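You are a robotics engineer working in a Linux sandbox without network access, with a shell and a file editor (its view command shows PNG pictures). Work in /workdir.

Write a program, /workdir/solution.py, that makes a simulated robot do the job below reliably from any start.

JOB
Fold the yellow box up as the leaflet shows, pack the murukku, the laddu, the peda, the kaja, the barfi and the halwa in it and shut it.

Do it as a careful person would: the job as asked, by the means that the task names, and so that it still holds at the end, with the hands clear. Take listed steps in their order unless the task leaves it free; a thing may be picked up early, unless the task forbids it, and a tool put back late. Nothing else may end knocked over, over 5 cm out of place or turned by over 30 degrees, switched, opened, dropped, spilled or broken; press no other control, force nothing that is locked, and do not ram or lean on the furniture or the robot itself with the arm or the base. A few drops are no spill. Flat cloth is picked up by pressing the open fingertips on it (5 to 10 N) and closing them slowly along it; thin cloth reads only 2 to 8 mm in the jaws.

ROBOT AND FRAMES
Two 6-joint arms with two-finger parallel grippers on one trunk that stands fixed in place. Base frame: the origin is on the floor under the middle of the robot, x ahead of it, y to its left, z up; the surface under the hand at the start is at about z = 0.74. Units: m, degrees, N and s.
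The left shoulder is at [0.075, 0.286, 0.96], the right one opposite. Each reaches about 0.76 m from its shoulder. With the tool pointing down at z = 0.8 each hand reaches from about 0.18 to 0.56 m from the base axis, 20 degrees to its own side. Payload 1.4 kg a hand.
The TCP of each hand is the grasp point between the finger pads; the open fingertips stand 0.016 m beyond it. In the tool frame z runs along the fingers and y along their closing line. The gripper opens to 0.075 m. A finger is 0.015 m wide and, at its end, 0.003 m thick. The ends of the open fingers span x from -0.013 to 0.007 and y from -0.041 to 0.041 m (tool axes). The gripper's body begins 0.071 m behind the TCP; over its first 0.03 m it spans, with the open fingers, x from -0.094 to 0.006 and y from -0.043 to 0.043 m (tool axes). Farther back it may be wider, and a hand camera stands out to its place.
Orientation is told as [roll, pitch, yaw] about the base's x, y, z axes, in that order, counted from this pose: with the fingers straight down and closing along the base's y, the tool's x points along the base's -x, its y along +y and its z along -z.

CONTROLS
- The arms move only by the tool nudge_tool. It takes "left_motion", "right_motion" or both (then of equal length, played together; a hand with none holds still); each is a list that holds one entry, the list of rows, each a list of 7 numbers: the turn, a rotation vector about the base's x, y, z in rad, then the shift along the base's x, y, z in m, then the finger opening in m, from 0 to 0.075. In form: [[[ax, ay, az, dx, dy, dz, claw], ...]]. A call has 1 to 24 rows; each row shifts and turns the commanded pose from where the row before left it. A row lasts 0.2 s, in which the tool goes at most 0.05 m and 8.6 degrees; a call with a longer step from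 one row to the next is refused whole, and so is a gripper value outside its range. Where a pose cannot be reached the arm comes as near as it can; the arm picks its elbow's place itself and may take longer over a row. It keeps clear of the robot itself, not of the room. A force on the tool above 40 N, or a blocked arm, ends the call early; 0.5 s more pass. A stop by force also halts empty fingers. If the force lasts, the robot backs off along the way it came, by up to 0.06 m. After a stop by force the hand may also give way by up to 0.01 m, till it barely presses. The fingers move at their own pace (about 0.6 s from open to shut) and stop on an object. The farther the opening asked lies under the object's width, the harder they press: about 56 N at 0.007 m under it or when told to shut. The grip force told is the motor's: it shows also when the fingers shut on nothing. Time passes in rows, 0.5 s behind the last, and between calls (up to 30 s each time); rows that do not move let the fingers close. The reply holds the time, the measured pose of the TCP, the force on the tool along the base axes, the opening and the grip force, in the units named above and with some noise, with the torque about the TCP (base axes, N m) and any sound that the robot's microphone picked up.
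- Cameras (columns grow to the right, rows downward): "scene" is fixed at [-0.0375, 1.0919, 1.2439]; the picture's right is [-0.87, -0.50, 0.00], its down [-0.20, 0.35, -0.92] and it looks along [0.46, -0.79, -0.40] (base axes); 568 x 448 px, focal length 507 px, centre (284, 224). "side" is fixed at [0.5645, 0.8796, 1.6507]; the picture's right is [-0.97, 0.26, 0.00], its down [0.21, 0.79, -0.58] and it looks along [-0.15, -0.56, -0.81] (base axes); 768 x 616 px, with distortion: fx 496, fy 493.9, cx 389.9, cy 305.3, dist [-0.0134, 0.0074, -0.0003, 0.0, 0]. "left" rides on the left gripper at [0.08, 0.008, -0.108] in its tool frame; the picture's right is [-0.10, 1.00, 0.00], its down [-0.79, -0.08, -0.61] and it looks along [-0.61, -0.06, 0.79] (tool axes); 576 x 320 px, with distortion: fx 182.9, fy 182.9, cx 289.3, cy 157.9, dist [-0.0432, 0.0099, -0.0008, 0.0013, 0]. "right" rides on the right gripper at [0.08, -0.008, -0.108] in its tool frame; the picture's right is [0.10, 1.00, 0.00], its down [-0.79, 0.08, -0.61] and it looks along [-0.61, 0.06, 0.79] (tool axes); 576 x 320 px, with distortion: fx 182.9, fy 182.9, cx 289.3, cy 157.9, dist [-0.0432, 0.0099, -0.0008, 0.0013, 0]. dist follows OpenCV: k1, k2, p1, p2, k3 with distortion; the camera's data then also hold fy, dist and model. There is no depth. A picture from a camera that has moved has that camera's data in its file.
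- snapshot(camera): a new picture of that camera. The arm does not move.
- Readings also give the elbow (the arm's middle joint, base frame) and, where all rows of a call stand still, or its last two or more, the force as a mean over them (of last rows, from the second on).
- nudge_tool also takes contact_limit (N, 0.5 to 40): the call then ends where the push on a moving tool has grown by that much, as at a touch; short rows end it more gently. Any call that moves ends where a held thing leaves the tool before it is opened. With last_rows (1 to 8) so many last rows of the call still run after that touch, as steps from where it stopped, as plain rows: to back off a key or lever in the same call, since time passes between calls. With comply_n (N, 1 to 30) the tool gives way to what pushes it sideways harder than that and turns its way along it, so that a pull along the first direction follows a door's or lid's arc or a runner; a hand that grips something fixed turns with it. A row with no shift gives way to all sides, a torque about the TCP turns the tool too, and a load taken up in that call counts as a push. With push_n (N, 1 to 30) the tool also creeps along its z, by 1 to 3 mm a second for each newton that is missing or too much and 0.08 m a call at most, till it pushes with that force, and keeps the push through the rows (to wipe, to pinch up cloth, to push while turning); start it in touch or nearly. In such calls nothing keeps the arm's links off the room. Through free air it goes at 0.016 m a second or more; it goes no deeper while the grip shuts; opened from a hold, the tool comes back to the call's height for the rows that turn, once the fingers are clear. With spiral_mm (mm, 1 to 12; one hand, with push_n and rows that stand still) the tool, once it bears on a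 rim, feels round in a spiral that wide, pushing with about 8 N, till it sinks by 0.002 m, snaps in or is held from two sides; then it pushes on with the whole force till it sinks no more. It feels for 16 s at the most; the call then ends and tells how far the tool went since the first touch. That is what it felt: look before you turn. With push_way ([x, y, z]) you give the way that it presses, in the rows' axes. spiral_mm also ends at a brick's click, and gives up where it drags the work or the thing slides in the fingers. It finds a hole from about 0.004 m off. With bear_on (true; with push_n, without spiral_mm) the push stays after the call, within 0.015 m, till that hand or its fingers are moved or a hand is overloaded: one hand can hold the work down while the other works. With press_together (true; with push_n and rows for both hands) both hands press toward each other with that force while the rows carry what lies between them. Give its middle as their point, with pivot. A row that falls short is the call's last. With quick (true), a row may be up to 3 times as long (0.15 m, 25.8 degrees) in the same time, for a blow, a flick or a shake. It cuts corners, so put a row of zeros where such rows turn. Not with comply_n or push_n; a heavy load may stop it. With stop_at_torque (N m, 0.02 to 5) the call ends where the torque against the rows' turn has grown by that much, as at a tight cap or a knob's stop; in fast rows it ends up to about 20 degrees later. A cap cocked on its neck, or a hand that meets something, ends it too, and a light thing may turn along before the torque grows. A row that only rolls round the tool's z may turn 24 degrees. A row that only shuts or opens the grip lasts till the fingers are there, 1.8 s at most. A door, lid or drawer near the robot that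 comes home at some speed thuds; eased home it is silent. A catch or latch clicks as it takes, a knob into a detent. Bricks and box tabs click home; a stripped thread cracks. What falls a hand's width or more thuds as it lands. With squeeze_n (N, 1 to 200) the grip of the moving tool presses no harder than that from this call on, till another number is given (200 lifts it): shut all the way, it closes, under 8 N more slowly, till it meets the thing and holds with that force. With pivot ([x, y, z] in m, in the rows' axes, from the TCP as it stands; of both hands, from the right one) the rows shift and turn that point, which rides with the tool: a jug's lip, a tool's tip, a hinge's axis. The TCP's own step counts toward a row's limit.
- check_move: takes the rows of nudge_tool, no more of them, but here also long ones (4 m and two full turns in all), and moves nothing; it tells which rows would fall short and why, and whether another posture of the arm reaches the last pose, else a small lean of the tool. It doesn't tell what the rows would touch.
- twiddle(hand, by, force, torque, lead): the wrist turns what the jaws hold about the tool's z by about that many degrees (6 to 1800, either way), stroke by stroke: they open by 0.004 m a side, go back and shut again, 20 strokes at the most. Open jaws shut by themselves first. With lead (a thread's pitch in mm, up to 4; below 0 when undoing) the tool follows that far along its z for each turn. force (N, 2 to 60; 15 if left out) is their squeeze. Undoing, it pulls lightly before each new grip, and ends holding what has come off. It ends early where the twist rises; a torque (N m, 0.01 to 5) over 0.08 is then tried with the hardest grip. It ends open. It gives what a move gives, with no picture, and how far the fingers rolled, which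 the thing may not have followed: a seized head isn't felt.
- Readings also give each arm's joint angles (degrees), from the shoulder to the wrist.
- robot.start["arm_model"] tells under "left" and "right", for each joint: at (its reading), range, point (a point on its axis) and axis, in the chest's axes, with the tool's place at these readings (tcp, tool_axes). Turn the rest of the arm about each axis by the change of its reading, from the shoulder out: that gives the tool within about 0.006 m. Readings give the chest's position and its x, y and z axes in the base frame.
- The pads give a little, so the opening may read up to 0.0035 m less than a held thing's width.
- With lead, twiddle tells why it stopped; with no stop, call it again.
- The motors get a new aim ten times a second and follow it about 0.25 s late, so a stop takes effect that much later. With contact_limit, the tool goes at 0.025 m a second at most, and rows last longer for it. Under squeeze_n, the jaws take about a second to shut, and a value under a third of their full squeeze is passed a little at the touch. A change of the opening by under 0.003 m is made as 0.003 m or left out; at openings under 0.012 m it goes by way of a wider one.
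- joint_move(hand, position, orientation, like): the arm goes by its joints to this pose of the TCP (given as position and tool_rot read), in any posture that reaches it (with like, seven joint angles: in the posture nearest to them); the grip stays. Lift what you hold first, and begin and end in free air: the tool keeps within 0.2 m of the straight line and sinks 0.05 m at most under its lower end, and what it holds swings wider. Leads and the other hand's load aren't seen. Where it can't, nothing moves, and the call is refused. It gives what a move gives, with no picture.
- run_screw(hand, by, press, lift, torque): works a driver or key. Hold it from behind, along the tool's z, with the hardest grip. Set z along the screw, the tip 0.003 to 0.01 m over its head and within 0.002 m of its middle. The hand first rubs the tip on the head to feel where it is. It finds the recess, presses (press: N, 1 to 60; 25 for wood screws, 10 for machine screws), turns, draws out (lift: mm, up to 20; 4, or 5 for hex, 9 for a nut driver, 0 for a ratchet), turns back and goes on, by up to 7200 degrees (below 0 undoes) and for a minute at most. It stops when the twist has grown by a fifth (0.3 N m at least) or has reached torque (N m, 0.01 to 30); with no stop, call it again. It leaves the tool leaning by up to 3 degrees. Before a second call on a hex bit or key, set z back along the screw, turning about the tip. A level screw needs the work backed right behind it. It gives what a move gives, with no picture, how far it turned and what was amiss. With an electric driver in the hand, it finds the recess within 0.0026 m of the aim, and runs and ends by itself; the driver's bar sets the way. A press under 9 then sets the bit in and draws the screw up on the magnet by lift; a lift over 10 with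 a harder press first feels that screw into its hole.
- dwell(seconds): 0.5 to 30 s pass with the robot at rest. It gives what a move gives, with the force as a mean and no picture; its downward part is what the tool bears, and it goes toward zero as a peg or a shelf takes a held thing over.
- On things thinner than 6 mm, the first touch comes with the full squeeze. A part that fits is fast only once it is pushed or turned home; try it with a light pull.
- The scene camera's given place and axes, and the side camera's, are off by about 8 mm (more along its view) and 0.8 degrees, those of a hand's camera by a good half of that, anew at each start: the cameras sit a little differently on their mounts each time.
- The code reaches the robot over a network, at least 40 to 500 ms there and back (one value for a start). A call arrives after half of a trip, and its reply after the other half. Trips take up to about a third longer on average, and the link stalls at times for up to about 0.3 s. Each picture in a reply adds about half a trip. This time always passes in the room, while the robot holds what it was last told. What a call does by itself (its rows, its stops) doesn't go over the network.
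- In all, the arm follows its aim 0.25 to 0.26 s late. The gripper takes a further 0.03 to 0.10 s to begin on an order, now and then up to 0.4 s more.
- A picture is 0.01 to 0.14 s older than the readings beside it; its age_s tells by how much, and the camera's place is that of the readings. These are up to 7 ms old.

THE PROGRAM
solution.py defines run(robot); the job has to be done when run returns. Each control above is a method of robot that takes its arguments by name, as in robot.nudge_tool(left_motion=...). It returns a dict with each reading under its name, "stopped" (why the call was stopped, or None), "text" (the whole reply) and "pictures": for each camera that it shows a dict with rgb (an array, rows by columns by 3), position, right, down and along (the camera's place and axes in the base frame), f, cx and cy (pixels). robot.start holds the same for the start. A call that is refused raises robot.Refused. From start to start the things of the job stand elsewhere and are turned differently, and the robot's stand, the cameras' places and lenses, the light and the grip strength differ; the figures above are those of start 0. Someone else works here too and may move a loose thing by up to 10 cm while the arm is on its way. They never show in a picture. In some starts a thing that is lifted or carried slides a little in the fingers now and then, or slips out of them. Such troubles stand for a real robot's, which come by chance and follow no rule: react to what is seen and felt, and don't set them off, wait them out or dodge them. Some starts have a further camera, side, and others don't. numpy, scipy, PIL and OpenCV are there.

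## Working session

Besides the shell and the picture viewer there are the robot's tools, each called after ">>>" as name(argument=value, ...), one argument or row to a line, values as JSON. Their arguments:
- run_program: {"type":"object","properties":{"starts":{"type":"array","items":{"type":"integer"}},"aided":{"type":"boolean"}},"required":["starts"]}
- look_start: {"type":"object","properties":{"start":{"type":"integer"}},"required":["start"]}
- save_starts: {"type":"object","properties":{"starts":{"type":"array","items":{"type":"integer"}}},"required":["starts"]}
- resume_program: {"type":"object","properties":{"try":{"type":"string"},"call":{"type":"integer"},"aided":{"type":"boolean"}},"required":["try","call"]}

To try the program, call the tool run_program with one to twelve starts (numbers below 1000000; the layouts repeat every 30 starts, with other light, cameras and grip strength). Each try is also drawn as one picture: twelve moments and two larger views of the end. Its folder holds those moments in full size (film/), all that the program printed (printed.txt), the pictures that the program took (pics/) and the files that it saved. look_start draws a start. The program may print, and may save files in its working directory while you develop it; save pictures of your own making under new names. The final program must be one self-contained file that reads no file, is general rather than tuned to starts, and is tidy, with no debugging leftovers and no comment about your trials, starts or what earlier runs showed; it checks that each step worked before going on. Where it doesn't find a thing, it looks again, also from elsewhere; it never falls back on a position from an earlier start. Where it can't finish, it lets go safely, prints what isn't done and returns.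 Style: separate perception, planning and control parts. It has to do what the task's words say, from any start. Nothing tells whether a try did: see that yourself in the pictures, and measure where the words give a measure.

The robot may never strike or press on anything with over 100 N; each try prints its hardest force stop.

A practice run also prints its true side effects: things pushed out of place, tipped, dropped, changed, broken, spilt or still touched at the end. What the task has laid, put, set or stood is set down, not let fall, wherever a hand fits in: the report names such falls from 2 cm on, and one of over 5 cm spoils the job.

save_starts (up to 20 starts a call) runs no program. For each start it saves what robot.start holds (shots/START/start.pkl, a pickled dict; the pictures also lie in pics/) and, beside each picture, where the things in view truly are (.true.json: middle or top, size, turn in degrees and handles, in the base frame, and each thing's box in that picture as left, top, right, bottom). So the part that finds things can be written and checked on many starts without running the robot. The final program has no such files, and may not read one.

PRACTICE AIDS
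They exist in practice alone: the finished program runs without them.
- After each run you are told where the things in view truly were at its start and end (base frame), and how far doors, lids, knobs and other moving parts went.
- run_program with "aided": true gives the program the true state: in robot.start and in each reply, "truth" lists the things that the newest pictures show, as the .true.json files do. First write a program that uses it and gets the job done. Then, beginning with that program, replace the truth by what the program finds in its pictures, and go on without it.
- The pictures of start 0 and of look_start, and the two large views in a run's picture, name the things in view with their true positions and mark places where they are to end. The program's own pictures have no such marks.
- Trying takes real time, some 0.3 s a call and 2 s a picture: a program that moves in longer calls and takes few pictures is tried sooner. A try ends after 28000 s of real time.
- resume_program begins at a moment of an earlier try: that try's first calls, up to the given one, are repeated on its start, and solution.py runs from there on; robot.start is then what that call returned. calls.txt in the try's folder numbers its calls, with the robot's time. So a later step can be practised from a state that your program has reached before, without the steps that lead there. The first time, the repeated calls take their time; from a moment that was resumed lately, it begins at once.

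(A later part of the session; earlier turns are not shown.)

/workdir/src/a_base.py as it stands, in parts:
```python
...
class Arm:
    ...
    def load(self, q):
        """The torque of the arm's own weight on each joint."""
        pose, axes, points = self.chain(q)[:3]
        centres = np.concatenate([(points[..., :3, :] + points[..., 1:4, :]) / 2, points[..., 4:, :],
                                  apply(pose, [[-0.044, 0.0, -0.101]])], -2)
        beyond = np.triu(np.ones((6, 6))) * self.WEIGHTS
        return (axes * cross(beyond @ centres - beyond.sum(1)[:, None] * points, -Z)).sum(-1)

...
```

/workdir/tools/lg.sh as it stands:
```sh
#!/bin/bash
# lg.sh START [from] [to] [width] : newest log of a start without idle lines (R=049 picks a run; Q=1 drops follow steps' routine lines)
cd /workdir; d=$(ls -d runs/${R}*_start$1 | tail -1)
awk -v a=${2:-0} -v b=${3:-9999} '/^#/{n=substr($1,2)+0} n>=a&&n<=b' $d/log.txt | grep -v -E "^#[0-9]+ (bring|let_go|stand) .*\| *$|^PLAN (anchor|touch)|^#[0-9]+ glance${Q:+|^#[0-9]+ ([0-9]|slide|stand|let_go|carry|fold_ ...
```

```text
truly, parts that move: yellow box right side turns from 90 (shut) to 0 (open) degrees: 0 at the start, 0 to 159.6 on the way, 90 at the end; yellow box right front ear turns from 90 (shut) to 0 (open) degrees: -0 at the start, -72.9 to 159.1 on the way, 89.6 at the end; yellow box front wall turns from 90 (shut) to 0 (open) degrees: -0 at the start, -0 to 90.8 on the way, 89.5 at the end; yellow box wall top turns from 90 (shut) to 0 (open) degrees: -0 at the start, -0 to 98.6 on the way, 80.9 at the end; yellow box inner wall turns from 90 (shut) to 0 (open) degrees: -0 at the start, -0 to 109.4 on the way, 98.2 at the end; yellow box right back ear turns from 90 (shut) to 0 (open) degrees: 0 at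 the start, -72.9 to 172 on the way, 89.7 at the end; yellow box left side turns from 90 (shut) to 0 (open) degrees: 0 at the start, 0 to 160.2 on the way, 90 at the end; yellow box back wall turns from 90 (shut) to 0 (open) degrees: -0 at the start, -0 to 90.5 on the way, 90 at the end

start 140: the program ran to its end; ended at 1102 s after 540 calls; force stops 0; side effects: none; picture: runs/099_start140/film.png
truly, at the start (base frame, m): yellow box middle [0.348, 0.247, 0.741], turned -88.0 degrees; murukku middle [0.395, -0.01, 0.753], turned -96.0 degrees; yellow box inside top [0.349, 0.247, 0.743], turned -88.0 degrees; laddu middle [0.409, -0.098, 0.761], turned -89.0 degrees; peda middle [0.48, 0.004, 0.753], turned -82.0 degrees; kaja middle [0.494, -0.085, 0.753], turned -75.0 degrees; barfi middle [0.565, 0.018, 0.753], turned -68.0 degrees; halwa middle [0.579, -0.071, 0.754], turned -61.0 degrees; dishcloth middle [0.406, -0.347, 0.759], its own corners [[0.364, -0.324, 0.741], [0.361, -0.403, 0.747], [0.503, -0.394, 0.742], [0.55, -0.272, 0.741]], 27% lying open; yellow box right front ear middle [0.239, 0.122, 0.741], turned to -0.0 degrees (shut 90.0, open 0.0); yellow box right side middle [0.352, 0.125, 0.741], turned to 0.0 degrees (shut 90.0, open 0.0); yellow box front wall middle [0.235, 0.244, 0.741], turned to -0.0 degrees (shut 90.0, open 0.0); yellow box wall top middle [0.207, 0.243, 0.741], turned to -0.0 degrees (shut 90.0, open 0.0); yellow box inner wall middle [0.178, 0.242, 0.741], turned to -0.0 degrees (shut 90.0, open 0.0); yellow box right back ear middle [0.463, 0.129, 0.741], turned to 0.0 degrees (shut 90.0, open 0.0); yellow box back wall middle [0.46, 0.251, 0.741], turned to -0.0 degrees (shut 90.0, open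 0.0)
truly, at the end (base frame, m): yellow box middle [0.325, 0.195, 0.741], turned -92.0 degrees; murukku middle [0.298, 0.247, 0.752], turned -65.0 degrees; yellow box inside top [0.327, 0.195, 0.743], turned -92.0 degrees; laddu middle [0.363, 0.141, 0.76], turned -67.0 degrees; peda middle [0.367, 0.246, 0.752], turned -55.0 degrees; kaja middle [0.29, 0.144, 0.752], turned -84.0 degrees; barfi middle [0.294, 0.2, 0.752], turned 2.0 degrees; halwa middle [0.368, 0.195, 0.753], turned -30.0 degrees; yellow box left side middle [0.329, 0.292, 0.767], turned to 90.4 degrees (shut 90.0, open 0.0); yellow box left lid wing middle [0.331, 0.288, 0.769], turned to 88.0 degrees (shut 90.0, open 0.0); yellow box left front ear middle [0.244, 0.266, 0.767], turned to 89.6 degrees (shut 90.0, open 0.0); dishcloth middle [0.406, -0.347, 0.759], its own corners [[0.364, -0.324, 0.741], [0.361, -0.403, 0.747], [0.503, -0.394, 0.742], [0.55, -0.272, 0.741]], 27% lying open; yellow box wall top middle [0.242, 0.199, 0.793], turned to 80.8 degrees (shut 90.0, open 0.0); yellow box lid middle [0.33, 0.195, 0.789], turned to 92.5 degrees (shut 90.0, open 0.0); yellow box left back ear middle [0.411, 0.26, 0.767], turned to 89.6 degrees (shut 90.0, open 0.0); yellow box inner wall middle [0.245, 0.199, 0.769], turned to 98.3 degrees (shut 90.0, open 0.0)
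truly, parts that move: yellow box right front ear turns from 90 (shut) to 0 (open) degrees: -0 at the start, -74.6 to 160.2 on the way, 89.6 at the end; yellow box right side turns from 90 (shut) to 0 (open) degrees: 0 at the start, 0 to 160 on the way, 90.8 at the end; yellow box front wall turns from 90 (shut) to 0 (open) degrees: -0 at the start, -0 to 90.5 on the way, 89.5 at the end; yellow box wall top turns from 90 (shut) to 0 (open) degrees: -0 at the start, -0.2 to 97.5 on the way, 80.8 at the end; yellow box inner wall turns from 90 (shut) to 0 (open) degrees: -0 at the start, -0.1 to 108.7 on the way, 98.3 at the end; yellow box right back ear turns from 90 (shut) to 0 (open) degrees: 0 at the start, -74.5 to 157.7 on the way, 89.6 at the end; yellow box back wall turns from 90 (shut) to 0 (open) degrees: -0 at the start, -0 to 90.5 on the way, 89.5 at the end; yellow box left side turns from 90 (shut) to 0 (open) degrees: 0 at the start, 0 to 158 on the way, 90.4 at the end

start 118: the program ran to its end; ended at 1061 s after 519 calls; force stops 0; side effects: none; picture: runs/099_start118/film.png
truly, at the start (base frame, m): yellow box middle [0.381, 0.189, 0.741], turned -100.0 degrees; murukku middle [0.394, -0.045, 0.753], turned -105.0 degrees; yellow box inside top [0.383, 0.189, 0.743], turned -100.0 degrees; laddu middle [0.394, -0.135, 0.761], turned -98.0 degrees; peda middle [0.48, -0.045, 0.753], turned -91.0 degrees; kaja middle [0.48, -0.135, 0.753], turned -84.0 degrees; barfi middle [0.566, -0.045, 0.753], turned -77.0 degrees; halwa middle [0.566, -0.135, 0.754], turned -70.0 degrees; yellow box right side middle [0.36, 0.068, 0.741], turned to 0.0 degrees (shut 90.0, open 0.0); yellow box right front ear middle [0.25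, 0.088, 0.741], turned to -0.0 degrees (shut 90.0, open 0.0); yellow box front wall middle [0.271, 0.208, 0.741], turned to -0.0 degrees (shut 90.0, open 0.0); yellow box wall top middle [0.242, 0.213, 0.741], turned to -0.0 degrees (shut 90.0, open 0.0); yellow box inner wall middle [0.214, 0.218, 0.741], turned to -0.0 degrees (shut 90.0, open 0.0); yellow box right back ear middle [0.471, 0.05, 0.741], turned to 0.0 degrees (shut 90.0, open 0.0); yellow box back wall middle [0.492, 0.17, 0.741], turned to -0.0 degrees (shut 90.0, open 0.0); yellow box left side middle [0.402, 0.309, 0.741], turned to 0.0 degrees (shut 90.0, open 0.0)
truly, at the end (base frame, m): yellow box middle [0.311, 0.13, 0.741], turned -93.0 degrees; murukku middle [0.282, 0.13, 0.752], turned -77.0 degrees; yellow box inside top [0.313, 0.13, 0.743], turned -93.0 degrees; laddu middle [0.276, 0.08, 0.76], turned -65.0 degrees; peda middle [0.279, 0.188, 0.752], turned -59.0 degrees; kaja middle [0.346, 0.073, 0.752], turned -53.0 degrees; barfi middle [0.353, 0.185, 0.752], turned -45.0 degrees; halwa middle [0.353, 0.124, 0.753], turned -34.0 degrees; dishcloth middle [0.406, -0.397, 0.759], its own corners [[0.364, -0.374, 0.741], [0.361, -0.453, 0.747], [0.503, -0.444, 0.742], [0.55, -0.322, 0.741]], 27% lying open; yellow box left side middle [0.316, 0.226, 0.767], turned to 90.0 degrees (shut 90.0, open 0.0); yellow box left lid wing middle [0.319, 0.222, 0.769], turned to 88.0 degrees (shut 90.0, open 0.0); yellow box left front ear middle [0.232, 0.201, 0.767], turned to 89.6 degrees (shut 90.0, open 0.0); yellow box left back ear middle [0.398, 0.193, 0.767], turned to 89.6 degrees (shut 90.0, open 0.0); yellow box wall top middle [0.228, 0.134, 0.793], turned to 81.2 degrees (shut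 90.0, open 0.0); yellow box lid middle [0.317, 0.13, 0.789], turned to 92.5 degrees (shut 90.0, open 0.0); yellow box inner wall middle [0.232, 0.134, 0.768], turned to 97.9 degrees (shut 90.0, open 0.0)
truly, parts that move: yellow box right side turns from 90 (shut) to 0 (open) degrees: 0 at the start, 0 to 156.7 on the way, 90 at the end; yellow box right front ear turns from 90 (shut) to 0 (open) degrees: -0 at the start, -61.9 to 156.2 on the way, 89.6 at the end; yellow box front wall turns from 90 (shut) to 0 (open) degrees: -0 at the start, -0 to 90.7 on the way, 89.5 at the end; yellow box wall top turns from 90 (shut) to 0 (open) degrees: -0 at the start, -0.5 to 98.5 on the way, 81.2 at the end; yellow box inner wall turns from 90 (shut) to 0 (open) degrees: -0 at the start, -0.4 to 108.8 on the way, 97.9 at the end; yellow box right back ear turns from 90 (shut) to 0 (open) degrees: 0 at the start, -61.8 to 165.8 on the way, 89.9 at the end; yellow box back wall turns from 90 (shut) to 0 (open) degrees: -0 at the start, -0 to 90.5 on the way, 90 at the end; yellow box left side turns from 90 (shut) to 0 (open) degrees: 0 at the start, 0 to 157.7 on the way, 90 at the end

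start 94: the program ran to its end; ended at 1129 s after 541 calls; force stops 0; side effects: none; picture: runs/099_start94/film.png
truly, at the start (base frame, m): yellow box middle [0.367, 0.193, 0.741], turned -80.0 degrees; murukku middle [0.394, -0.044, 0.753], turned -106.0 degrees; yellow box inside top [0.369, 0.193, 0.743], turned -80.0 degrees; laddu middle [0.392, -0.134, 0.761], turned -99.0 degrees; peda middle [0.48, -0.046, 0.753], turned -92.0 degrees; kaja middle [0.478, -0.136, 0.753], turned -85.0 degrees; barfi middle [0.566, -0.048, 0.753], turned -78.0 degrees; halwa middle [0.564, -0.138, 0.754], turned -71.0 degrees; yellow box right front ear middle [0.279, 0.053, 0.741], turned to -0.0 degrees (shut 90.0, open 0.0); yellow box right side middle [0.389, 0.073, 0.741], turned to 0.0 degrees (shut 90.0, open 0.0); yellow box front wall middle [0.257, 0.173, 0.741], turned to -0.0 degrees (shut 90.0, open 0.0); yellow box wall top middle [0.228, 0.167, 0.741], turned to -0.0 degrees (shut 90.0, open 0.0); dishcloth middle [0.406, -0.396, 0.759], its own corners [[0.365, -0.374, 0.741], [0.361, -0.453, 0.747], [0.503, -0.444, 0.742], [0.55, -0.321, 0.741]], 27% lying open; yellow box inner wall middle [0.2, 0.162, 0.741], turned to -0.0 degrees (shut 90.0, open 0.0); yellow box right back ear middle [0.499, 0.093, 0.741], turned to 0.0 degrees (shut 90.0, open 0.0); yellow box back wall middle [0.478, 0.214, 0.741], turned to -0.0 degrees (shut 90.0, open 0.0)
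truly, at the end (base frame, m): yellow box middle [0.325, 0.124, 0.741], turned -91.0 degrees; murukku middle [0.358, 0.13, 0.752], turned -91.0 degrees; yellow box inside top [0.327, 0.124, 0.743], turned -91.0 degrees; laddu middle [0.296, 0.072, 0.76], turned -88.0 degrees; peda middle [0.296, 0.183, 0.752], turned -60.0 degrees; kaja middle [0.367, 0.07, 0.752], turned -41.0 degrees; barfi middle [0.371, 0.185, 0.752], turned -45.0 degrees; halwa middle [0.298, 0.125, 0.753], turned -47.0 degrees; dishcloth middle [0.406, -0.396, 0.759], its own corners [[0.365, -0.374, 0.741], [0.361, -0.453, 0.747], [0.503, -0.444, 0.742], [0.55, -0.321, 0.741]], 27% lying open; yellow box left side middle [0.326, 0.22, 0.767], turned to 90.6 degrees (shut 90.0, open 0.0); yellow box left lid wing middle [0.329, 0.216, 0.769], turned to 88.0 degrees (shut 90.0, open 0.0); yellow box left front ear middle [0.243, 0.191, 0.767], turned to 89.6 degrees (shut 90.0, open 0.0); yellow box left back ear middle [0.409, 0.19, 0.767], turned to 89.6 degrees (shut 90.0, open 0.0); yellow box wall top middle [0.242, 0.125, 0.793], turned to 80.5 degrees (shut 90.0, open 0.0); yellow box lid middle [0.331, 0.123, 0.789], turned to 92.8 degrees (shut 90.0, open 0.0); yellow box inner wall middle [0.246, 0.124, 0.769], turned to 98.6 degrees (shut 90.0, open 0.0)
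truly, parts that move: yellow box right front ear turns from 90 (shut) to 0 (open) degrees: -0 at the start, -69.7 to 161.7 on the way, 89.6 at the end; yellow box right side turns from 90 (shut) to 0 (open) degrees: 0 at the start, 0 to 158.7 on the way, 90.8 at the end; yellow box front wall turns from 90 (shut) to 0 (open) degrees: -0 at the start, -0 to 90.5 on the way, 89.5 at the end; yellow box wall top turns from 90 (shut) to 0 (open) degrees: -0 at the start, -0.2 to 97.5 on the way, 80.5 at the end; yellow box inner wall turns from 90 (shut) to 0 (open) degrees: -0 at the start, -0.1 to 106.5 on the way, 98.6 at the end; yellow box right back ear turns from 90 (shut) to 0 (open) degrees: 0 at the start, -69.7 to 172 on the way, 90 at the end; yellow box back wall turns from 90 (shut) to 0 (open) degrees: -0 at the start, -0 to 90.5 on the way, 89.2 at the end; yellow box left side turns from 90 (shut) to 0 (open) degrees: 0 at the start, 0 to 157.6 on the way, 90.6 at the end
Trying again: the box is not where it was
Trying again: stopped in row 7 (left hand): the held thing left the tool; the commanded pose is now the measured one

start 152: the program ran to its end; ended at 1086 s after 502 calls; force stops 0; side effects: none; picture: runs/099_start152/film.png
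truly, at the start (base frame, m): yellow box middle [0.44, 0.181, 0.741], turned -91.0 degrees; murukku middle [0.446, -0.048, 0.753], turned -103.0 degrees; yellow box inside top [0.442, 0.181, 0.743], turned -91.0 degrees; laddu middle [0.448, -0.138, 0.761], turned -96.0 degrees; peda middle [0.531, -0.045, 0.753], turned -89.0 degrees; kaja middle [0.534, -0.135, 0.753], turned -82.0 degrees; barfi middle [0.617, -0.043, 0.753], turned -75.0 degrees; halwa middle [0.62, -0.133, 0.754], turned -68.0 degrees; yellow box wall top middle [0.299, 0.184, 0.741], turned to -0.0 degrees (shut 90.0, open 0.0); yellow box front wall middle [0.328, 0.183, 0.741], turned to -0.0 degrees (shut 90.0, open 0.0); yellow box inner wall middle [0.271, 0.184, 0.741], turned to -0.0 degrees (shut 90.0, open 0.0); yellow box right front ear middle [0.325, 0.061, 0.741], turned to -0.0 degrees (shut 90.0, open 0.0); yellow box right side middle [0.437, 0.058, 0.741], turned to 0.0 degrees (shut 90.0, open 0.0); pink tray middle [0.533, -0.09, 0.747], turned -88.0 degrees; yellow box left front ear middle [0.33, 0.305, 0.741], turned to -0.0 degrees (shut 90.0, open 0.0); dishcloth middle [0.456, -0.397, 0.759], its own corners [[0.414, -0.374, 0.741], [0.411, -0.453, 0.747], [0.553, -0.444, 0.742], [0.6, -0.322, 0.741]], 27% lying open
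truly, at the end (base frame, m): yellow box middle [0.325, 0.124, 0.741], turned -92.0 degrees; murukku middle [0.292, 0.175, 0.752], turned -53.0 degrees; yellow box inside top [0.327, 0.123, 0.743], turned -92.0 degrees; laddu middle [0.362, 0.067, 0.76], turned -47.0 degrees; peda middle [0.3, 0.116, 0.752], turned -58.0 degrees; kaja middle [0.293, 0.069, 0.752], turned -86.0 degrees; barfi middle [0.37, 0.116, 0.752], turned 13.0 degrees; halwa middle [0.37, 0.171, 0.753], turned -27.0 degrees; yellow box left side middle [0.33, 0.22, 0.767], turned to 90.0 degrees (shut 90.0, open 0.0); yellow box left lid wing middle [0.332, 0.216, 0.769], turned to 88.0 degrees (shut 90.0, open 0.0); yellow box left front ear middle [0.245, 0.194, 0.767], turned to 89.6 degrees (shut 90.0, open 0.0); dishcloth middle [0.456, -0.397, 0.759], its own corners [[0.414, -0.374, 0.741], [0.411, -0.453, 0.747], [0.553, -0.444, 0.742], [0.6, -0.322, 0.741]], 27% lying open; yellow box left back ear middle [0.412, 0.188, 0.767], turned to 89.6 degrees (shut 90.0, open 0.0); yellow box wall top middle [0.242, 0.127, 0.793], turned to 79.7 degrees (shut 90.0, open 0.0); yellow box lid middle [0.331, 0.123, 0.789], turned to 92.7 degrees (shut 90.0, open 0.0); yellow box inner wall middle [0.246, 0.127, 0.769], turned to 99.4 degrees (shut 90.0, open 0.0)
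truly, parts that move: yellow box wall top turns from 90 (shut) to 0 (open) degrees: -0 at the start, -0.4 to 97.5 on the way, 79.7 at the end; yellow box front wall turns from 90 (shut) to 0 (open) degrees: -0 at the start, -0 to 90.5 on the way, 89.5 at the end; yellow box inner wall turns from 90 (shut) to 0 (open) degrees: -0 at the start, -0.3 to 112.3 on the way, 99.4 at the end; yellow box right front ear turns from 90 (shut) to 0 (open) degrees: -0 at the start, -70.9 to 162.5 on the way, 89.6 at the end; yellow box right side turns from 90 (shut) to 0 (open) degrees: 0 at the start, 0 to 159.2 on the way, 90 at the end; yellow box left front ear turns from 90 (shut) to 0 (open) degrees: -0 at the start, -64.4 to 160.2 on the way, 89.6 at the end; yellow box left side turns from 90 (shut) to 0 (open) degrees: 0 at the start, 0 to 157.1 on the way, 90 at the end; yellow box right back ear turns from 90 (shut) to 0 (open) degrees: 0 at the start, -70.9 to 163.7 on the way, 89.8 at the end

start 153: the program ran to its end; ended at 1128 s after 529 calls; force stops 0; side effects: none; picture: runs/099_start153/film.png
truly, at the start (base frame, m): yellow box middle [0.392, 0.19, 0.741], turned -76.0 degrees; murukku middle [0.463, -0.043, 0.753], turned -106.0 degrees; yellow box inside top [0.394, 0.191, 0.743], turned -76.0 degrees; laddu middle [0.461, -0.133, 0.761], turned -99.0 degrees; peda middle [0.549, -0.045, 0.753], turned -92.0 degrees; kaja middle [0.547, -0.135, 0.753], turned -85.0 degrees; barfi middle [0.635, -0.047, 0.753], turned -78.0 degrees; halwa middle [0.633, -0.137, 0.754], turned -71.0 degrees; yellow box front wall middle [0.283, 0.163, 0.741], turned to -0.0 degrees (shut 90.0, open 0.0); yellow box wall top middle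 [0.255, 0.156, 0.741], turned to -0.0 degrees (shut 90.0, open 0.0); yellow box right side middle [0.422, 0.072, 0.741], turned to 0.0 degrees (shut 90.0, open 0.0); yellow box inner wall middle [0.228, 0.149, 0.741], turned to -0.0 degrees (shut 90.0, open 0.0); yellow box left side middle [0.362, 0.309, 0.741], turned to 0.0 degrees (shut 90.0, open 0.0); yellow box right front ear middle [0.313, 0.044, 0.741], turned to -0.0 degrees (shut 90.0, open 0.0); yellow box left front ear middle [0.253, 0.281, 0.741], turned to -0.0 degrees (shut 90.0, open 0.0); yellow box back wall middle [0.501, 0.218, 0.741], turned to -0.0 degrees (shut 90.0, open 0.0)
truly, at the end (base frame, m): yellow box middle [0.317, 0.132, 0.741], turned -93.0 degrees; murukku middle [0.354, 0.185, 0.752], turned -121.0 degrees; yellow box inside top [0.319, 0.132, 0.743], turned -93.0 degrees; laddu middle [0.28, 0.083, 0.76], turned -64.0 degrees; peda middle [0.286, 0.189, 0.752], turned -57.0 degrees; kaja middle [0.352, 0.075, 0.752], turned -101.0 degrees; barfi middle [0.29, 0.133, 0.752], turned -2.0 degrees; halwa middle [0.359, 0.13, 0.753], turned -34.0 degrees; yellow box left side middle [0.323, 0.228, 0.767], turned to 90.3 degrees (shut 90.0, open 0.0); yellow box left lid wing middle [0.326, 0.225, 0.769], turned to 88.0 degrees (shut 90.0, open 0.0); yellow box left front ear middle [0.238, 0.204, 0.767], turned to 89.6 degrees (shut 90.0, open 0.0); dishcloth middle [0.456, -0.397, 0.759], its own corners [[0.414, -0.374, 0.741], [0.411, -0.453, 0.747], [0.553, -0.444, 0.742], [0.6, -0.322, 0.741]], 27% lying open; yellow box left back ear middle [0.404, 0.195, 0.767], turned to 89.6 degrees (shut 90.0, open 0.0); yellow box wall top middle [0.234, 0.137, 0.793], turned to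 83.6 degrees (shut 90.0, open 0.0); yellow box lid middle [0.322, 0.132, 0.789], turned to 92.8 degrees (shut 90.0, open 0.0); yellow box inner wall middle [0.238, 0.137, 0.768], turned to 95.5 degrees (shut 90.0, open 0.0)
truly, parts that move: yellow box front wall turns from 90 (shut) to 0 (open) degrees: -0 at the start, -0 to 90.5 on the way, 89.5 at the end; yellow box wall top turns from 90 (shut) to 0 (open) degrees: -0 at the start, -0.8 to 97.5 on the way, 83.6 at the end; yellow box right side turns from 90 (shut) to 0 (open) degrees: 0 at the start, 0 to 159.2 on the way, 90 at the end; yellow box inner wall turns from 90 (shut) to 0 (open) degrees: -0 at the start, -0.6 to 105.4 on the way, 95.5 at the end; yellow box left side turns from 90 (shut) to 0 (open) degrees: 0 at the start, 0 to 158.2 on the way, 90.3 at the end; yellow box right front ear turns from 90 (shut) to 0 (open) degrees: -0 at the start, -72 to 156.4 on the way, 89.6 at the end; yellow box left front ear turns from 90 (shut) to 0 (open) degrees: -0 at the start, -68.7 to 164 on the way, 89.6 at the end; yellow box back wall turns from 90 (shut) to 0 (open) degrees: -0 at the start, -0 to 90.5 on the way, 89.3 at the end
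Trying again: the fingers have missed the kaja

start 158: the program ran to its end; ended at 1080 s after 502 calls; force stops 0; side effects: none; picture: runs/099_start158/film.png
truly, at the start (base frame, m): yellow box middle [0.361, 0.054, 0.741], turned -96.0 degrees; murukku middle [0.359, -0.191, 0.753], turned -108.0 degrees; yellow box inside top [0.362, 0.054, 0.743], turned -96.0 degrees; laddu middle [0.354, -0.28, 0.761], turned -101.0 degrees; peda middle [0.445, -0.196, 0.753], turned -94.0 degrees; kaja middle [0.44, -0.285, 0.753], turned -87.0 degrees; barfi middle [0.531, -0.201, 0.753], turned -80.0 degrees; halwa middle [0.526, -0.29, 0.754], turned -73.0 degrees; yellow box front wall middle [0.249, 0.066, 0.741], turned to -0.0 degrees (shut 90.0, open 0.0); yellow box wall top middle [0.22, 0.069, 0.741], turned to -0.0 degrees (shut 90.0, open 0.0); yellow box right front ear middle [0.236, -0.055, 0.741], turned to -0.0 degrees (shut 90.0, open 0.0); yellow box inner wall middle [0.192, 0.072, 0.741], turned to -0.0 degrees (shut 90.0, open 0.0); pink tray middle [0.443, -0.241, 0.747], turned -93.0 degrees; yellow box right side middle [0.348, -0.067, 0.741], turned to 0.0 degrees (shut 90.0, open 0.0); yellow box left front ear middle [0.262, 0.188, 0.741], turned to -0.0 degrees (shut 90.0, open 0.0); yellow box left side middle [0.374, 0.176, 0.741], turned to 0.0 degrees (shut 90.0, open 0.0)
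truly, at the end (base frame, m): yellow box middle [0.33, 0.001, 0.741], turned -92.0 degrees; murukku middle [0.298, 0.007, 0.752], turned -78.0 degrees; yellow box inside top [0.332, 0.001, 0.743], turned -92.0 degrees; laddu middle [0.293, -0.047, 0.76], turned -59.0 degrees; peda middle [0.297, 0.059, 0.752], turned -54.0 degrees; kaja middle [0.365, -0.053, 0.752], turned -67.0 degrees; barfi middle [0.371, 0.056, 0.752], turned -47.0 degrees; halwa middle [0.369, 0.005, 0.753], turned -34.0 degrees; dishcloth middle [0.356, -0.547, 0.759], its own corners [[0.314, -0.524, 0.741], [0.311, -0.603, 0.747], [0.453, -0.594, 0.742], [0.5, -0.472, 0.741]], 27% lying open; pink tray middle [0.443, -0.241, 0.747], turned -93.0 degrees; yellow box left side middle [0.333, 0.097, 0.767], turned to 90.5 degrees (shut 90.0, open 0.0); yellow box left lid wing middle [0.338, 0.094, 0.769], turned to 88.0 degrees (shut 90.0, open 0.0); yellow box right side middle [0.327, -0.095, 0.767], turned to 90.0 degrees (shut 90.0, open 0.0); yellow box right lid wing middle [0.331, -0.092, 0.769], turned to 88.0 degrees (shut 90.0, open 0.0); yellow box left front ear middle [0.249, 0.071, 0.767], turned to 89.6 degrees (shut 90.0, open 0.0); yellow box right front ear middle [0.244, -0.063, 0.767], turned to 89.6 degrees (shut 90.0, open 0.0)
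truly, parts that move: yellow box front wall turns from 90 (shut) to 0 (open) degrees: -0 at the start, -0 to 90.5 on the way, 89.5 at the end; yellow box wall top turns from 90 (shut) to 0 (open) degrees: -0 at the start, -0 to 97.4 on the way, 81 at the end; yellow box right front ear turns from 90 (shut) to 0 (open) degrees: -0 at the start, -64.5 to 156.3 on the way, 89.6 at the end; yellow box inner wall turns from 90 (shut) to 0 (open) degrees: -0 at the start, -0 to 108.8 on the way, 98.1 at the end; yellow box right side turns from 90 (shut) to 0 (open) degrees: 0 at the start, 0 to 157.1 on the way, 90 at the end; yellow box left front ear turns from 90 (shut) to 0 (open) degrees: -0 at the start, -69.9 to 170.5 on the way, 89.6 at the end; yellow box left side turns from 90 (shut) to 0 (open) degrees: 0 at the start, 0 to 158.6 on the way, 90.5 at the end; yellow box left back ear turns from 90 (shut) to 0 (open) degrees: 0 at the start, -69.9 to 161.1 on the way, 89.5 at the end

start 168: the program ran to its end; ended at 1260 s after 627 calls; force stops 0; side effects: none; picture: runs/099_start168/film.png
truly, at the start (base frame, m): yellow box middle [0.414, 0.252, 0.741], turned -95.0 degrees; murukku middle [0.414, 0.005, 0.753], turned -107.0 degrees; yellow box inside top [0.416, 0.252, 0.743], turned -95.0 degrees; laddu middle [0.41, -0.085, 0.761], turned -100.0 degrees; peda middle [0.5, 0.001, 0.753], turned -93.0 degrees; kaja middle [0.496, -0.089, 0.753], turned -86.0 degrees; barfi middle [0.585, -0.002, 0.753], turned -79.0 degrees; halwa middle [0.582, -0.092, 0.754], turned -72.0 degrees; dishcloth middle [0.406, -0.346, 0.759], its own corners [[0.365, -0.324, 0.741], [0.361, -0.403, 0.747], [0.503, -0.394, 0.742], [0.55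, -0.271, 0.741]], 27% lying open; yellow box right front ear middle [0.291, 0.141, 0.741], turned to -0.0 degrees (shut 90.0, open 0.0); yellow box right side middle [0.403, 0.13, 0.741], turned to 0.0 degrees (shut 90.0, open 0.0); yellow box front wall middle [0.302, 0.262, 0.741], turned to -0.0 degrees (shut 90.0, open 0.0); yellow box wall top middle [0.273, 0.265, 0.741], turned to -0.0 degrees (shut 90.0, open 0.0); yellow box inner wall middle [0.245, 0.268, 0.741], turned to -0.0 degrees (shut 90.0, open 0.0); yellow box right back ear middle [0.514, 0.12, 0.741], turned to 0.0 degrees (shut 90.0, open 0.0); yellow box left front ear middle [0.313, 0.384, 0.741], turned to -0.0 degrees (shut 90.0, open 0.0)
truly, at the end (base frame, m): yellow box middle [0.327, 0.181, 0.741], turned -91.0 degrees; murukku middle [0.297, 0.232, 0.752], turned -59.0 degrees; yellow box inside top [0.328, 0.181, 0.743], turned -91.0 degrees; peda middle [0.368, 0.233, 0.752], turned -69.0 degrees; kaja middle [0.293, 0.125, 0.752], turned -75.0 degrees; barfi middle [0.301, 0.183, 0.752], turned 13.0 degrees; halwa middle [0.369, 0.183, 0.753], turned -36.0 degrees; yellow box left side middle [0.327, 0.277, 0.767], turned to 90.7 degrees (shut 90.0, open 0.0); yellow box left lid wing middle [0.331, 0.273, 0.769], turned to 88.1 degrees (shut 90.0, open 0.0); yellow box left front ear middle [0.244, 0.248, 0.767], turned to 89.6 degrees (shut 90.0, open 0.0); dishcloth middle [0.406, -0.346, 0.759], its own corners [[0.365, -0.324, 0.741], [0.361, -0.403, 0.747], [0.503, -0.394, 0.742], [0.55, -0.271, 0.741]], 27% lying open; yellow box wall top middle [0.243, 0.181, 0.793], turned to 81.2 degrees (shut 90.0, open 0.0); yellow box left back ear middle [0.411, 0.247, 0.767],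 turned to 89.6 degrees (shut 90.0, open 0.0); yellow box lid middle [0.333, 0.181, 0.789], turned to 93.5 degrees (shut 90.0, open 0.0); yellow box inner wall middle [0.247, 0.181, 0.768], turned to 97.9 degrees (shut 90.0, open 0.0); yellow box front wall middle [0.24, 0.181, 0.767], turned to 89.5 degrees (shut 90.0, open 0.0)
truly, parts that move: yellow box right front ear turns from 90 (shut) to 0 (open) degrees: -0 at the start, -74 to 172 on the way, 89.6 at the end; yellow box right side turns from 90 (shut) to 0 (open) degrees: 0 at the start, 0 to 159.9 on the way, 90.6 at the end; yellow box front wall turns from 90 (shut) to 0 (open) degrees: -0 at the start, -0 to 90.7 on the way, 89.5 at the end; yellow box wall top turns from 90 (shut) to 0 (open) degrees: -0 at the start, -0.1 to 97.9 on the way, 81.2 at the end; yellow box inner wall turns from 90 (shut) to 0 (open) degrees: -0 at the start, -0.1 to 107.7 on the way, 97.9 at the end; yellow box right back ear turns from 90 (shut) to 0 (open) degrees: 0 at the start, -73.9 to 159.8 on the way, 89.6 at the end; yellow box left front ear turns from 90 (shut) to 0 (open) degrees: -0 at the start, -77.2 to 160 on the way, 89.6 at the end; yellow box left side turns from 90 (shut) to 0 (open) degrees: 0 at the start, 0 to 160.5 on the way, 90.7 at the end
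Trying again: the hands have no room, wherever the box lies
Trying again: row 15 (row 15: the arm would meet the other arm; short by 0.013 m and 0.0 degrees)
Trying again: no free way for the hands
Trying again: no free way for the hands
```

```bash
cd /workdir; for d in runs/099_start*; do echo "$d: $(grep -c FAIL $d/log.txt) fails; $(grep 'DONE\|GAVE\|CRASH' $d/log.txt | tail -1)"; done; for s in 114 144; do echo == $s; R=099 tools/lg.sh $s | grep -B5 -A3 "passed its limit" | cut -c1-200; done
```

```text
runs/099_start114: 3 fails; #569 DONE press the lid home t=1127 real=1673 cpu=124
runs/099_start118: 0 fails; #517 DONE press the lid home t=1052 real=1609 cpu=119
runs/099_start130: 0 fails; #608 DONE press the lid home t=1391 real=1976 cpu=124
runs/099_start140: 0 fails; #538 DONE press the lid home t=1094 real=1649 cpu=107
runs/099_start144: 4 fails; #683 DONE press the lid home t=1403 real=2029 cpu=155
runs/099_start152: 0 fails; #500 DONE press the lid home t=1077 real=1628 cpu=115
runs/099_start153: 1 fails; #527 DONE press the lid home t=1120 real=1673 cpu=120
runs/099_start158: 0 fails; #500 DONE press the lid home t=1072 real=1636 cpu=122
runs/099_start168: 4 fails; #625 DONE press the lid home t=1252 real=1859 cpu=140
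runs/099_start94: 2 fails; #539 DONE press the lid home t=1120 real=1665 cpu=123
== 114
#248 36/52 t1.7 r 96,-55,33 e 0,-2,1 F 4,3,1 | rbe=82
#249 43/52 t1.7 r 74,-54,33 e 10,3,13 F 5,4,2 | rbe=104
#250 47/52 t2.5 r 60,-59,32 e 9,2,14 F 4,3,3 | rbe=124
#251 50/52 t2.5 r 51,-66,31 e 9,2,15 F 3,4,3 | rbe=139
#252 52/52 t2.5 r 46,-74,30 e 1,-6,3 F 2,3,1 | rbe=166 rs=87
#254 STOP fold_ear stopped in row 24 (right hand): the force on the tool passed its limit at 40 N (the readings are from after the stop); the commande
#254 FAIL stopped in row 24 (right hand): the force on the tool passed its limit at 40 N (the readings are from after the stop); t
#255 retreat l 60,50,3 e 0,-1,-1 F 2,-1,2 r 88,-66,26 e 2,0,6 F 3,3,0 | rbe=125 rs=67
#256 retreat l 59,50,64 e 0,-1,-2 F -1,0,-1 | rbe=127 rs=68
#257 retreat r 68,-75,82 e 10,2,22 F 3,3,1 | 381,211,5 rbe=90 rs=72
== 144
#568 pick r 203,-162,11 e 3,1,-2 F -3,-2,2 g38
LAG  [r lag 0.3,-1.6,-10.9,1.7,-0.4,-0.6 80mm 11.1deg]
#570 STOP pick stopped in row 12 (right hand): the arm was blocked; the commanded pose is now the measured one
#570 FAIL stopped in row 12 (right hand): the arm was blocked; the commanded pose is now the measured one
#571 retreat l -63,189,206 e -1,1,0 F 1,0,0 g73 r 170,-182,24 e 0,1,7 F 1,1,-1 g59
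#573 STOP retreat stopped in row 13 (right hand): the force on the tool passed its limit at 40 N (the readings are from after the stop); the commanded
LAG  [r lag -0.5,1.7,-10.0,9.3,-1.4,-1.1 31mm 1.4deg]
#575 STOP retreat stopped in row 8 (right hand): the arm was blocked; the commanded pose is now the measured one
LAG  [r lag -0.4,1.7,-13.0,19.3,-0.7,-1.0 49mm 7.5deg]
```

```bash
cd /workdir; R=099 tools/lg.sh 168 | grep -B3 -A4 "FAIL" | cut -c1-170; echo ==153;  R=099 tools/lg.sh 153 | grep -B5 -A9 "FAIL" | cut -c1-170
```

```text
#41 slide l -41,101,3 e 17,5,0 F -2,-1,1 r -19,-138,5 e -1,0,-1 F 4,3,6 | 371,239,-2
#42 slide l -41,101,73 e 1,0,0 F 0,0,-2 r -19,-138,75 e 1,0,2 F 0,0,-2 | 371,240,-2
#48 LOOK 277/280 371,243,-2 e 1,-1,0 
#48 FAIL the hands have no room, wherever the box lies
#49 retreat l -22,55,126 e -1,-1,0 F 1,-1,-1 r -41,-56,115 e 1,4,4 F -1,-1,-0
#50 retreat l -33,76,180 e 0,-1,-1 F 1,0,-1
#51 retreat r -61,-78,167 e 1,0,0 F 2,3,0
#55 LOOK 277/278 370,243,-2 e 0,-1,0 
--
#239 46/54 t1.1 r -63,-55,27 e 2,-2,0 F -2,-3,1 | rfe=133
#240 54/54 t0.6 r -46,-67,27 e -3,0,-2 F 1,5,-1 | rfe=152 rs=83
#242 STOP fold_ear row 15 (row 15: the arm would meet the other arm; short by 0.013 m and 0.0 degrees) | rfe=80 rs=82
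#242 FAIL row 15 (row 15: the arm would meet the other arm; short by 0.013 m and 0.0 degrees)
#243 retreat l 59,23,2 e 0,-1,2 F 2,0,4 r -100,-52,73 e 3,7,1 F 0,1,1
#244 retreat l 59,37,60 e 1,-2,-2 F 0,-1,0
#245 retreat r -100,-71,130 e -1,5,-12 F 0,1,0
#251 LOOK 372/379 419,227,-1 e 1,0,1 rs=81(-1) rfe=79(-1)
--
#303 slide l -37,43,74 e 1,1,0 F -2,1,-1 r -35,-57,77 e 3,0,2 F 0,0,-1 | 371,218,0
#309 LOOK 329/342 371,221,0 e 1,0,0 
PLAN fold the right back ear l334:0.07 r3125:0.65 gap 10
#309 FAIL no free way for the hands
#310 retreat l 8,57,134 e 1,1,1 F -1,-1,-1 r -16,-56,130 e 0,-1,0 F 2,3,1
#311 retreat l 8,79,189 e 1,-1,0 F -1,0,-1
#312 retreat r -26,-79,185 e -1,2,0 F 0,1,-1
#316 LOOK 337/360 371,221,0 e 1,-1,0 
PLAN fold the right back ear l334:0.05 r3125:0.57 gap 9
#316 FAIL no free way for the hands
#317 retreat l -12,58,127 e 0,-1,0 F 2,1,0 r -32,-55,120 e -1,1,-1 F 1,3,0
#318 retreat l -22,80,182 e 0,-1,0 F 0,-1,-1
#319 retreat r -53,-76,172 e 3,0,0 F 2,3,0
#323 LOOK 330/338 371,221,0 e 1,0,0 
==153
#419 put r -29,55,90 e -2,4,1 F 0,0,-1 g53
PLAN pack kaja 1 [1.1 1.7 1.5]
#421 SWEETS kaj 1.1 e -1,1,-5
#422 pick r 232,-250,11 e -1,-2,-1 F 0,-1,0
#423 pick r 232,-250,91 e 1,0,1 F 0,0,-1
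#423 FAIL the fingers have missed the kaja
#424 retreat l -75,245,207 e -1,0,0 F 2,0,1 r 233,-250,92 e -1,0,0 F 2,1,0
#425 retreat r 222,-252,151 e 1,0,1 F 1,1,-1
#429 LOOK 276/305 345,131,-4 e -2,-1,0 rbe=87(-6)
#433 SWEETS mur 2.4 e 1,4 lad 3.0 e -8,-5 ped 3.0 e -1,0
#436 SWEETS hal -1.1 e 0,-3,-1 kaj -0.0 e 0,-2,-4 mur 2.2 e 0,2 ped 2.5 e -1,-1 lad 3.0 e -8,-5
#439 SWEETS hal -1.1 e 0,-3,-1 bar -0.9 e 0,-3,0 kaj -0.0 e 0,-2,-4 mur 2.1 e -1,2 ped 2.5 e -1,-1 lad 3.0 e -8,-5
PLAN pack kaja 1 [0.7 1.3 1.6]
#441 SWEETS kaj 1.6 e -1,-1,-1
#442 pick r 269,-204,14 e 2,2,-1 F -2,-1,4 g28
```

```bash
cd /workdir; R=099 tools/lg.sh 144 | grep -A26 "^#568 pick" | cut -c1-200;  R=099 tools/lg.sh 144 | grep -B5 "^#568 pick" | cut -c1-200; cat /tmp/b2.py; python3 /tmp/b2.py 099_start144 566 578; python3 /tmp/b2.py 099_start114 250 257
```

```text
#568 pick r 203,-162,11 e 3,1,-2 F -3,-2,2 g38
LAG  [r lag 0.3,-1.6,-10.9,1.7,-0.4,-0.6 80mm 11.1deg]
#570 STOP pick stopped in row 12 (right hand): the arm was blocked; the commanded pose is now the measured one
#570 FAIL stopped in row 12 (right hand): the arm was blocked; the commanded pose is now the measured one
#571 retreat l -63,189,206 e -1,1,0 F 1,0,0 g73 r 170,-182,24 e 0,1,7 F 1,1,-1 g59
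#573 STOP retreat stopped in row 13 (right hand): the force on the tool passed its limit at 40 N (the readings are from after the stop); the commanded
LAG  [r lag -0.5,1.7,-10.0,9.3,-1.4,-1.1 31mm 1.4deg]
#575 STOP retreat stopped in row 8 (right hand): the arm was blocked; the commanded pose is now the measured one
LAG  [r lag -0.4,1.7,-13.0,19.3,-0.7,-1.0 49mm 7.5deg]
#577 STOP retreat stopped in row 9 (right hand): the arm was blocked; the commanded pose is now the measured one
#584 LOOK 275/289 340,186,-3 e -1,-1,0 lbe=83(-5)
#588 SWEETS hal -1.0 e 10,-8,0 bar -0.1 e 6,-6,-8 mur 2.0 e 1,0 kaj 2.7 e 4,-3,9 lad 3.0 e 9,1 ped 3.4 e -32,-113
#591 SWEETS hal -1.2 e 4,-3,0 bar -0.2 e 2,-2,1 mur 2.0 e 1,0 kaj 2.7 e 4,-3,9 lad 3.0 e 9,1 ped 3.4 e -32,-113
PLAN pack barfi 1 [1.6 1.5]
#593 SWEETS bar 1.2 e 2,1,4
#594 pick r 160,-187,10 e 1,0,-1 F 0,0,1 g38
#595 pick r 160,-187,90 e 0,0,-3 F 1,-1,-1 g38
#598 put r -29,1,8 e -3,1,2 F 0,1,1 g38
#599 put r -29,1,89 e -1,1,0 F 0,1,-1 g50
PLAN pack halwa 0 [1.6]
#602 SWEETS hal 0.4 e 3,-3,0
#603 pick r 204,-260,9 e 1,-1,1 F 0,0,2 g43
#604 pick r 204,-260,89 e 1,0,-2 F 1,0,-2 g43
#608 put r -28,-52,7 e -3,1,2 F 0,0,1 g43
#609 put r -28,-52,88 e -1,1,1 F 1,0,-2 g55
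#613 LOOK 277/294 340,185,-3 e -1,-1,0 lbe=83(-5)
#617 SWEETS lad 3.4 e 9,0 bar 3.5 e 0,-3,-2 kaj 3.6 e 0,-1,9 ped 4.1 e 1,2 hal 4.1 e -1,-1,-7
#561 pick r 113,-262,89 e 3,-1,-1 F 0,0,-2 g28
#564 put r 42,-52,7 e -2,1,1 F 0,0,0 g28
#565 put r 42,-52,88 e 0,3,-1 F 0,0,-1 g40
PLAN pack barfi 1 [1.6 1.6]
#567 SWEETS bar 0.8 e 11,4,1
#568 pick r 203,-162,11 e 3,1,-2 F -3,-2,2 g38
exec(open('/tmp/b114.py').read().split('for k in map')[0])
a,b=int(sys.argv[2]),int(sys.argv[3])
s=[x for x in st if int(x.split('state')[-1][:-4])<a][-1]; n,hands,*_=pickle.load(open(s,'rb'))
h=blank(Hand,hands[1]|{'arm':blank(Arm,hands[1]['arm'])}); sent=h.sent
for j in range(n+1,b+1):
    if j not in R: continue
    _,name,kw,r=R[j]
    if name=='nudge_tool':
        for row in kw.get('right_motion',[[]])[0]: sent=placed(turn_by(np.degrees(row[:3]))@sent,sent[:3,3]+row[3:6])
    if name=='joint_move' and kw['hand']=='right':
        sent=shift(*kw['position']); sent[:3,:3]=Rotation.from_euler('xyz',kw['orientation'],degrees=True).as_matrix(); sent=sent@DOWN
    c=h.arm.angles(sent@shift(z=TIP)); m=np.delete(r['right_joint angles'],2)
    if j>=a: print(j,name[:5],len(kw.get('right_motion',[[]])[0]),'cmd',c,'lag',c-m,'mm',(sent[:3,3]-r['right_position'])*1000,'F',r['right_force'],'M',r['right_moment'],(r['stopped'] or '')[:30])
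    if r['stopped']: sent=tcp(r,'right')
566 nudge 15 cmd [ 26.7  62.8  43.4  53.2  55.7 -69. ] lag [-0.  -0.6  1.6 -2.8  0.9 -0.7] mm [ 7.7  0.1 -0.7] F [-3.2, -2.2, 0.1] M [-0.01, 0.05, -0.03] 
568 nudge 11 cmd [ 27.2  72.9  43.4  46.5  52.9 -72. ] lag [ 0.4  0.4  2.1 -1.  -0.5 -0.3] mm [ -8.6   1.  -12.7] F [-3.1, -1.7, 2.1] M [-0.06, -0.05, -0.04] 
569 nudge 12 cmd [ 27.2  71.   27.2  64.5  52.9 -72. ] lag [  0.4  -1.8 -10.5   1.5  -0.4  -0.5] mm [34.9 22.6 68.9] F [0.3, 0.3, -0.6] M [0.02, 0.02, -0.01] stopped in row 12 (right hand)
570 dwell 0 cmd [ 26.8  72.6  38.1  62.8  53.3 -71.4] lag [ 0.  -0.3  1.4  0.5  0.   0.1] mm [-6.5 -3.3 -3.6] F [5.3, 1.6, -0.3] M [0.0, 0.03, 0.01] 
571 nudge 7 cmd [ 26.4  71.8  37.2  63.2  53.9 -71.2] lag [-0.2  0.8 -1.7  1.9  0.6  0.3] mm [-0.7 -4.2 -1.4] F [1.3, 1.2, -0.6] M [0.03, 0.01, 0.03] 
572 nudge 14 cmd [ 22.5  75.7  22.6  79.1  54.6 -77.2] lag [ -0.5   6.9 -14.8  19.9   4.2  -1.1] mm [-27.8 -29.5  -5.8] F [-0.6, -0.4, 1.8] M [0.01, -0.04, -0.04] stopped in row 13 (right hand)
573 dwell 0 cmd [ 23.   68.6  37.7  59.   50.4 -76. ] lag [-0.  -1.6  1.1 -0.3 -0.2  0.1] mm [0.6 0.7 9.9] F [5.1, 1.5, -0.8] M [0.02, 0.06, 0.01] 
574 nudge 8 cmd [ 17.9  68.5  28.1  73.9  48.7 -83.3] lag [-0.6  0.6 -9.9  9.6 -1.7 -1.2] mm [ 0.1 -1.  40.7] F [1.0, 0.1, -0.6] M [-0.04, 0.0, 0.04] stopped in row 8 (right hand):
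575 dwell 0 cmd [ 18.5  67.7  38.3  64.2  50.4 -82.1] lag [-0.  -0.4  1.1  0.7 -0.  -0. ] mm [-6.  -2.2 -2.5] F [5.0, 0.6, 0.2] M [0.04, 0.01, 0.02] 
576 nudge 9 cmd [ 12.5  67.8  27.3  81.   49.5 -90.6] lag [ -0.5   0.4 -10.   19.1  -0.5  -1.1] mm [-36.4 -11.6  35.2] F [2.9, 0.9, -1.3] M [0.01, 0.01, 0.0] stopped in row 9 (right hand):
577 dwell 0 cmd [ 13.   67.3  37.3  61.9  50.  -89.5] lag [ 0.   0.2  0.5  0.7  0.  -0. ] mm [-5.1 -1.1 -5.9] F [3.9, 0.1, -0.1] M [-0.01, 0.03, 0.0] 
578 joint 0 cmd [ 13.   67.3  37.3  61.9  50.  -89.5] lag [ 0.   0.1  0.4  0.7  0.  -0. ] mm [-4.9 -1.  -5. ] F [4.5, 0.7, -0.4] M [-0.02, 0.01, 0.04] 
250 nudge 4 cmd [ 51.3  60.9  56.5  31.3 100.   54. ] lag [ 0.4 -0.3  1.4  2.5  0.8  0.3] mm [-11.7 -10.4 -10.8] F [4.1, 3.8, 3.1] M [-0.04, 0.05, 0.07] 
251 nudge 4 cmd [ 51.3  57.7  63.2  27.9 100.7  54.1] lag [ 0.3 -0.3  1.7  2.1  1.4  0.3] mm [ -9.6 -12.9 -12.1] F [2.4, 4.1, 3.4] M [-0.04, 0.04, 0.02] 
252 nudge 4 cmd [ 50.4  55.4  68.1  25.2 101.1  52.1] lag [-0.3 -0.7  0.9  1.1  1.3 -1.1] mm [  1.5 -10.5   0.1] F [1.8, 2.9, 0.6] M [0.02, 0.02, 0.0] 
253 nudge 24 cmd [47.  77.2 18.3 52.4 96.5 62.5] lag [-0.4  1.1 -9.4  3.5  0.5  0. ] mm [15.   9.  39.2] F [0.4, -1.2, 1.7] M [-0.06, 0.05, -0.02] stopped in row 24 (right hand)
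254 dwell 0 cmd [47.3 76.2 27.4 49.  96.  62.6] lag [-0.1 -0.1 -0.5  1.5 -0.   0.1] mm [-2.1 -2.6  2.2] F [2.7, 3.4, -0.5] M [-0.01, 0.03, 0.0] 
255 nudge 3 cmd [47.8 76.4 26.2 49.6 96.5 62.4] lag [ 0.2  0.8 -2.2  2.2  0.4 -0.2] mm [-2.2 -1.2  1.4] F [2.6, 3.1, 0.2] M [-0.01, 0.04, 0.03] 
256 nudge 0 cmd [47.8 76.4 26.2 49.6 96.5 62.4] lag [ 0.2  1.2 -2.8  2.7  0.4 -0.1] mm [-2.6 -1.8  0.5] F [2.5, 2.8, -1.2] M [0.01, 0.02, 0.0] 
257 nudge 9 cmd [48.5 61.  41.7 49.7 97.1 64.2] lag [ 0.5 -1.1  2.5  1.7  0.4  1. ] mm [-11.7  -7.5  -7.2] F [3.2, 3.3, 0.9] M [0.04, 0.01, 0.07] 
```

```bash
cd /workdir; sed -n '569,571p' runs/099_start144/calls.txt; ls runs/099_start144/film; python3 - <<'E'
import pickle,numpy as np
np.set_printoptions(precision=3,suppress=True,linewidth=200)
for s in (24,10,20,0):
    st=pickle.load(open(f'shots/{s}/start.pkl','rb')); m=st['arm_model']['right']
    print(s,st['chest position'],np.array(m['range']).round().tolist(), list(st['pictures']))
f=open('runs/099_start144/raw.pkl','rb')
while True:
    r=pickle.load(f)
    if r[0] in (569,572): print(r[3]['text'][:700]); print()
    if r[0]>572: break
E
```

```text
569 1159.8 s nudge_tool
570 1161.4 s dwell
571 1163.7 s nudge_tool
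00_0s.png
01_50s.png
02_99s.png
03_142s.png
04_224s.png
05_314s.png
06_486s.png
07_676s.png
08_838s.png
09_985s.png
10_1219s.png
11_1412s.png
24 [-0.0001, -0.0, 0.9599] [[-148.0, 173.0], [-88.0, 118.0], [0.0, 0.0], [2.0, 175.0], [-88.0, 88.0], [2.0, 178.0], [-118.0, 118.0]] ['scene', 'right', 'left', 'side']
10 [0.0, 0.0, 0.9599] [[-148.0, 173.0], [-88.0, 118.0], [0.0, 0.0], [2.0, 175.0], [-88.0, 88.0], [2.0, 178.0], [-118.0, 118.0]] ['scene', 'right', 'left', 'side']
20 [-0.0001, 0.0, 0.96] [[-148.0, 173.0], [-88.0, 118.0], [0.0, 0.0], [2.0, 175.0], [-88.0, 88.0], [2.0, 178.0], [-118.0, 118.0]] ['scene', 'right', 'left', 'side']
0 [-0.0001, -0.0, 0.9599] [[-148.0, 173.0], [-88.0, 118.0], [0.0, 0.0], [2.0, 175.0], [-88.0, 88.0], [2.0, 178.0], [-118.0, 118.0]] ['scene', 'right', 'left', 'side']
t: 1159.8
left_position: [0.293, 0.3734, 0.9595]
left_tool_rot: [-4.7, -11.6, 22.7]
left_force: [0.0, -0.1, -0.2]
left_moment: [-0.01, 0.0, 0.03]
left_grip_width: 0.0528
left_grasp_force: 0.1
left_joint angles: [-20.8, -7.3, 0.0, 115.2, 60.3, 85.7, 1.9]
left_elbow: [0.0479, 0.295, 1.2221]
right_position: [0.5077, 0.0002, 0.7763]
right_tool_rot: [5.8, -36.8, 98.5]
right_force: [0.3, 0.3, -0.6]
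right_moment: [0.02, 0.02, -0.01]
right_grip_width: 0.0384
right_grasp_force: 6.8
right_joint angles: [26.8, 72.8, 0.0, 37.7, 63.0, 53.3, -71.5]
right_elbow: [0.303, -0.177, 1.0379]
right joints allow a turn about the tool's z of: [10.0, -40.0]
chest position: [0.0001, 0.0001, 0.9599]
chest axes: [[1.0,

t: 1166.8
left_position: [0.2925, 0.3725, 0.9592]
left_tool_rot: [-4.7, -11.5, 22.6]
left_force: [0.6, -0.1, 0.1]
left_moment: [0.01, 0.01, 0.0]
left_grip_width: 0.0728
left_grasp_force: 0.0
left_joint angles: [-20.7, -7.2, 0.0, 115.3, 60.3, 85.6, 1.9]
left_elbow: [0.0479, 0.295, 1.2221]
right_position: [0.5523, -0.0118, 0.8203]
right_tool_rot: [-7.4, -41.3, 107.1]
right_force: [-0.6, -0.4, 1.8]
right_moment: [0.01, -0.04, -0.04]
right_grip_width: 0.0588
right_grasp_force: 0.0
right_joint angles: [23.0, 68.8, 0.0, 37.4, 59.2, 50.4, -76.1]
right_elbow: [0.3049, -0.196, 1.0549]
right joints allow a turn about the tool's z of: [10.0, -40.0]
chest position: [-0.0, 0.0001, 0.9599]
chest axes: [[1
```

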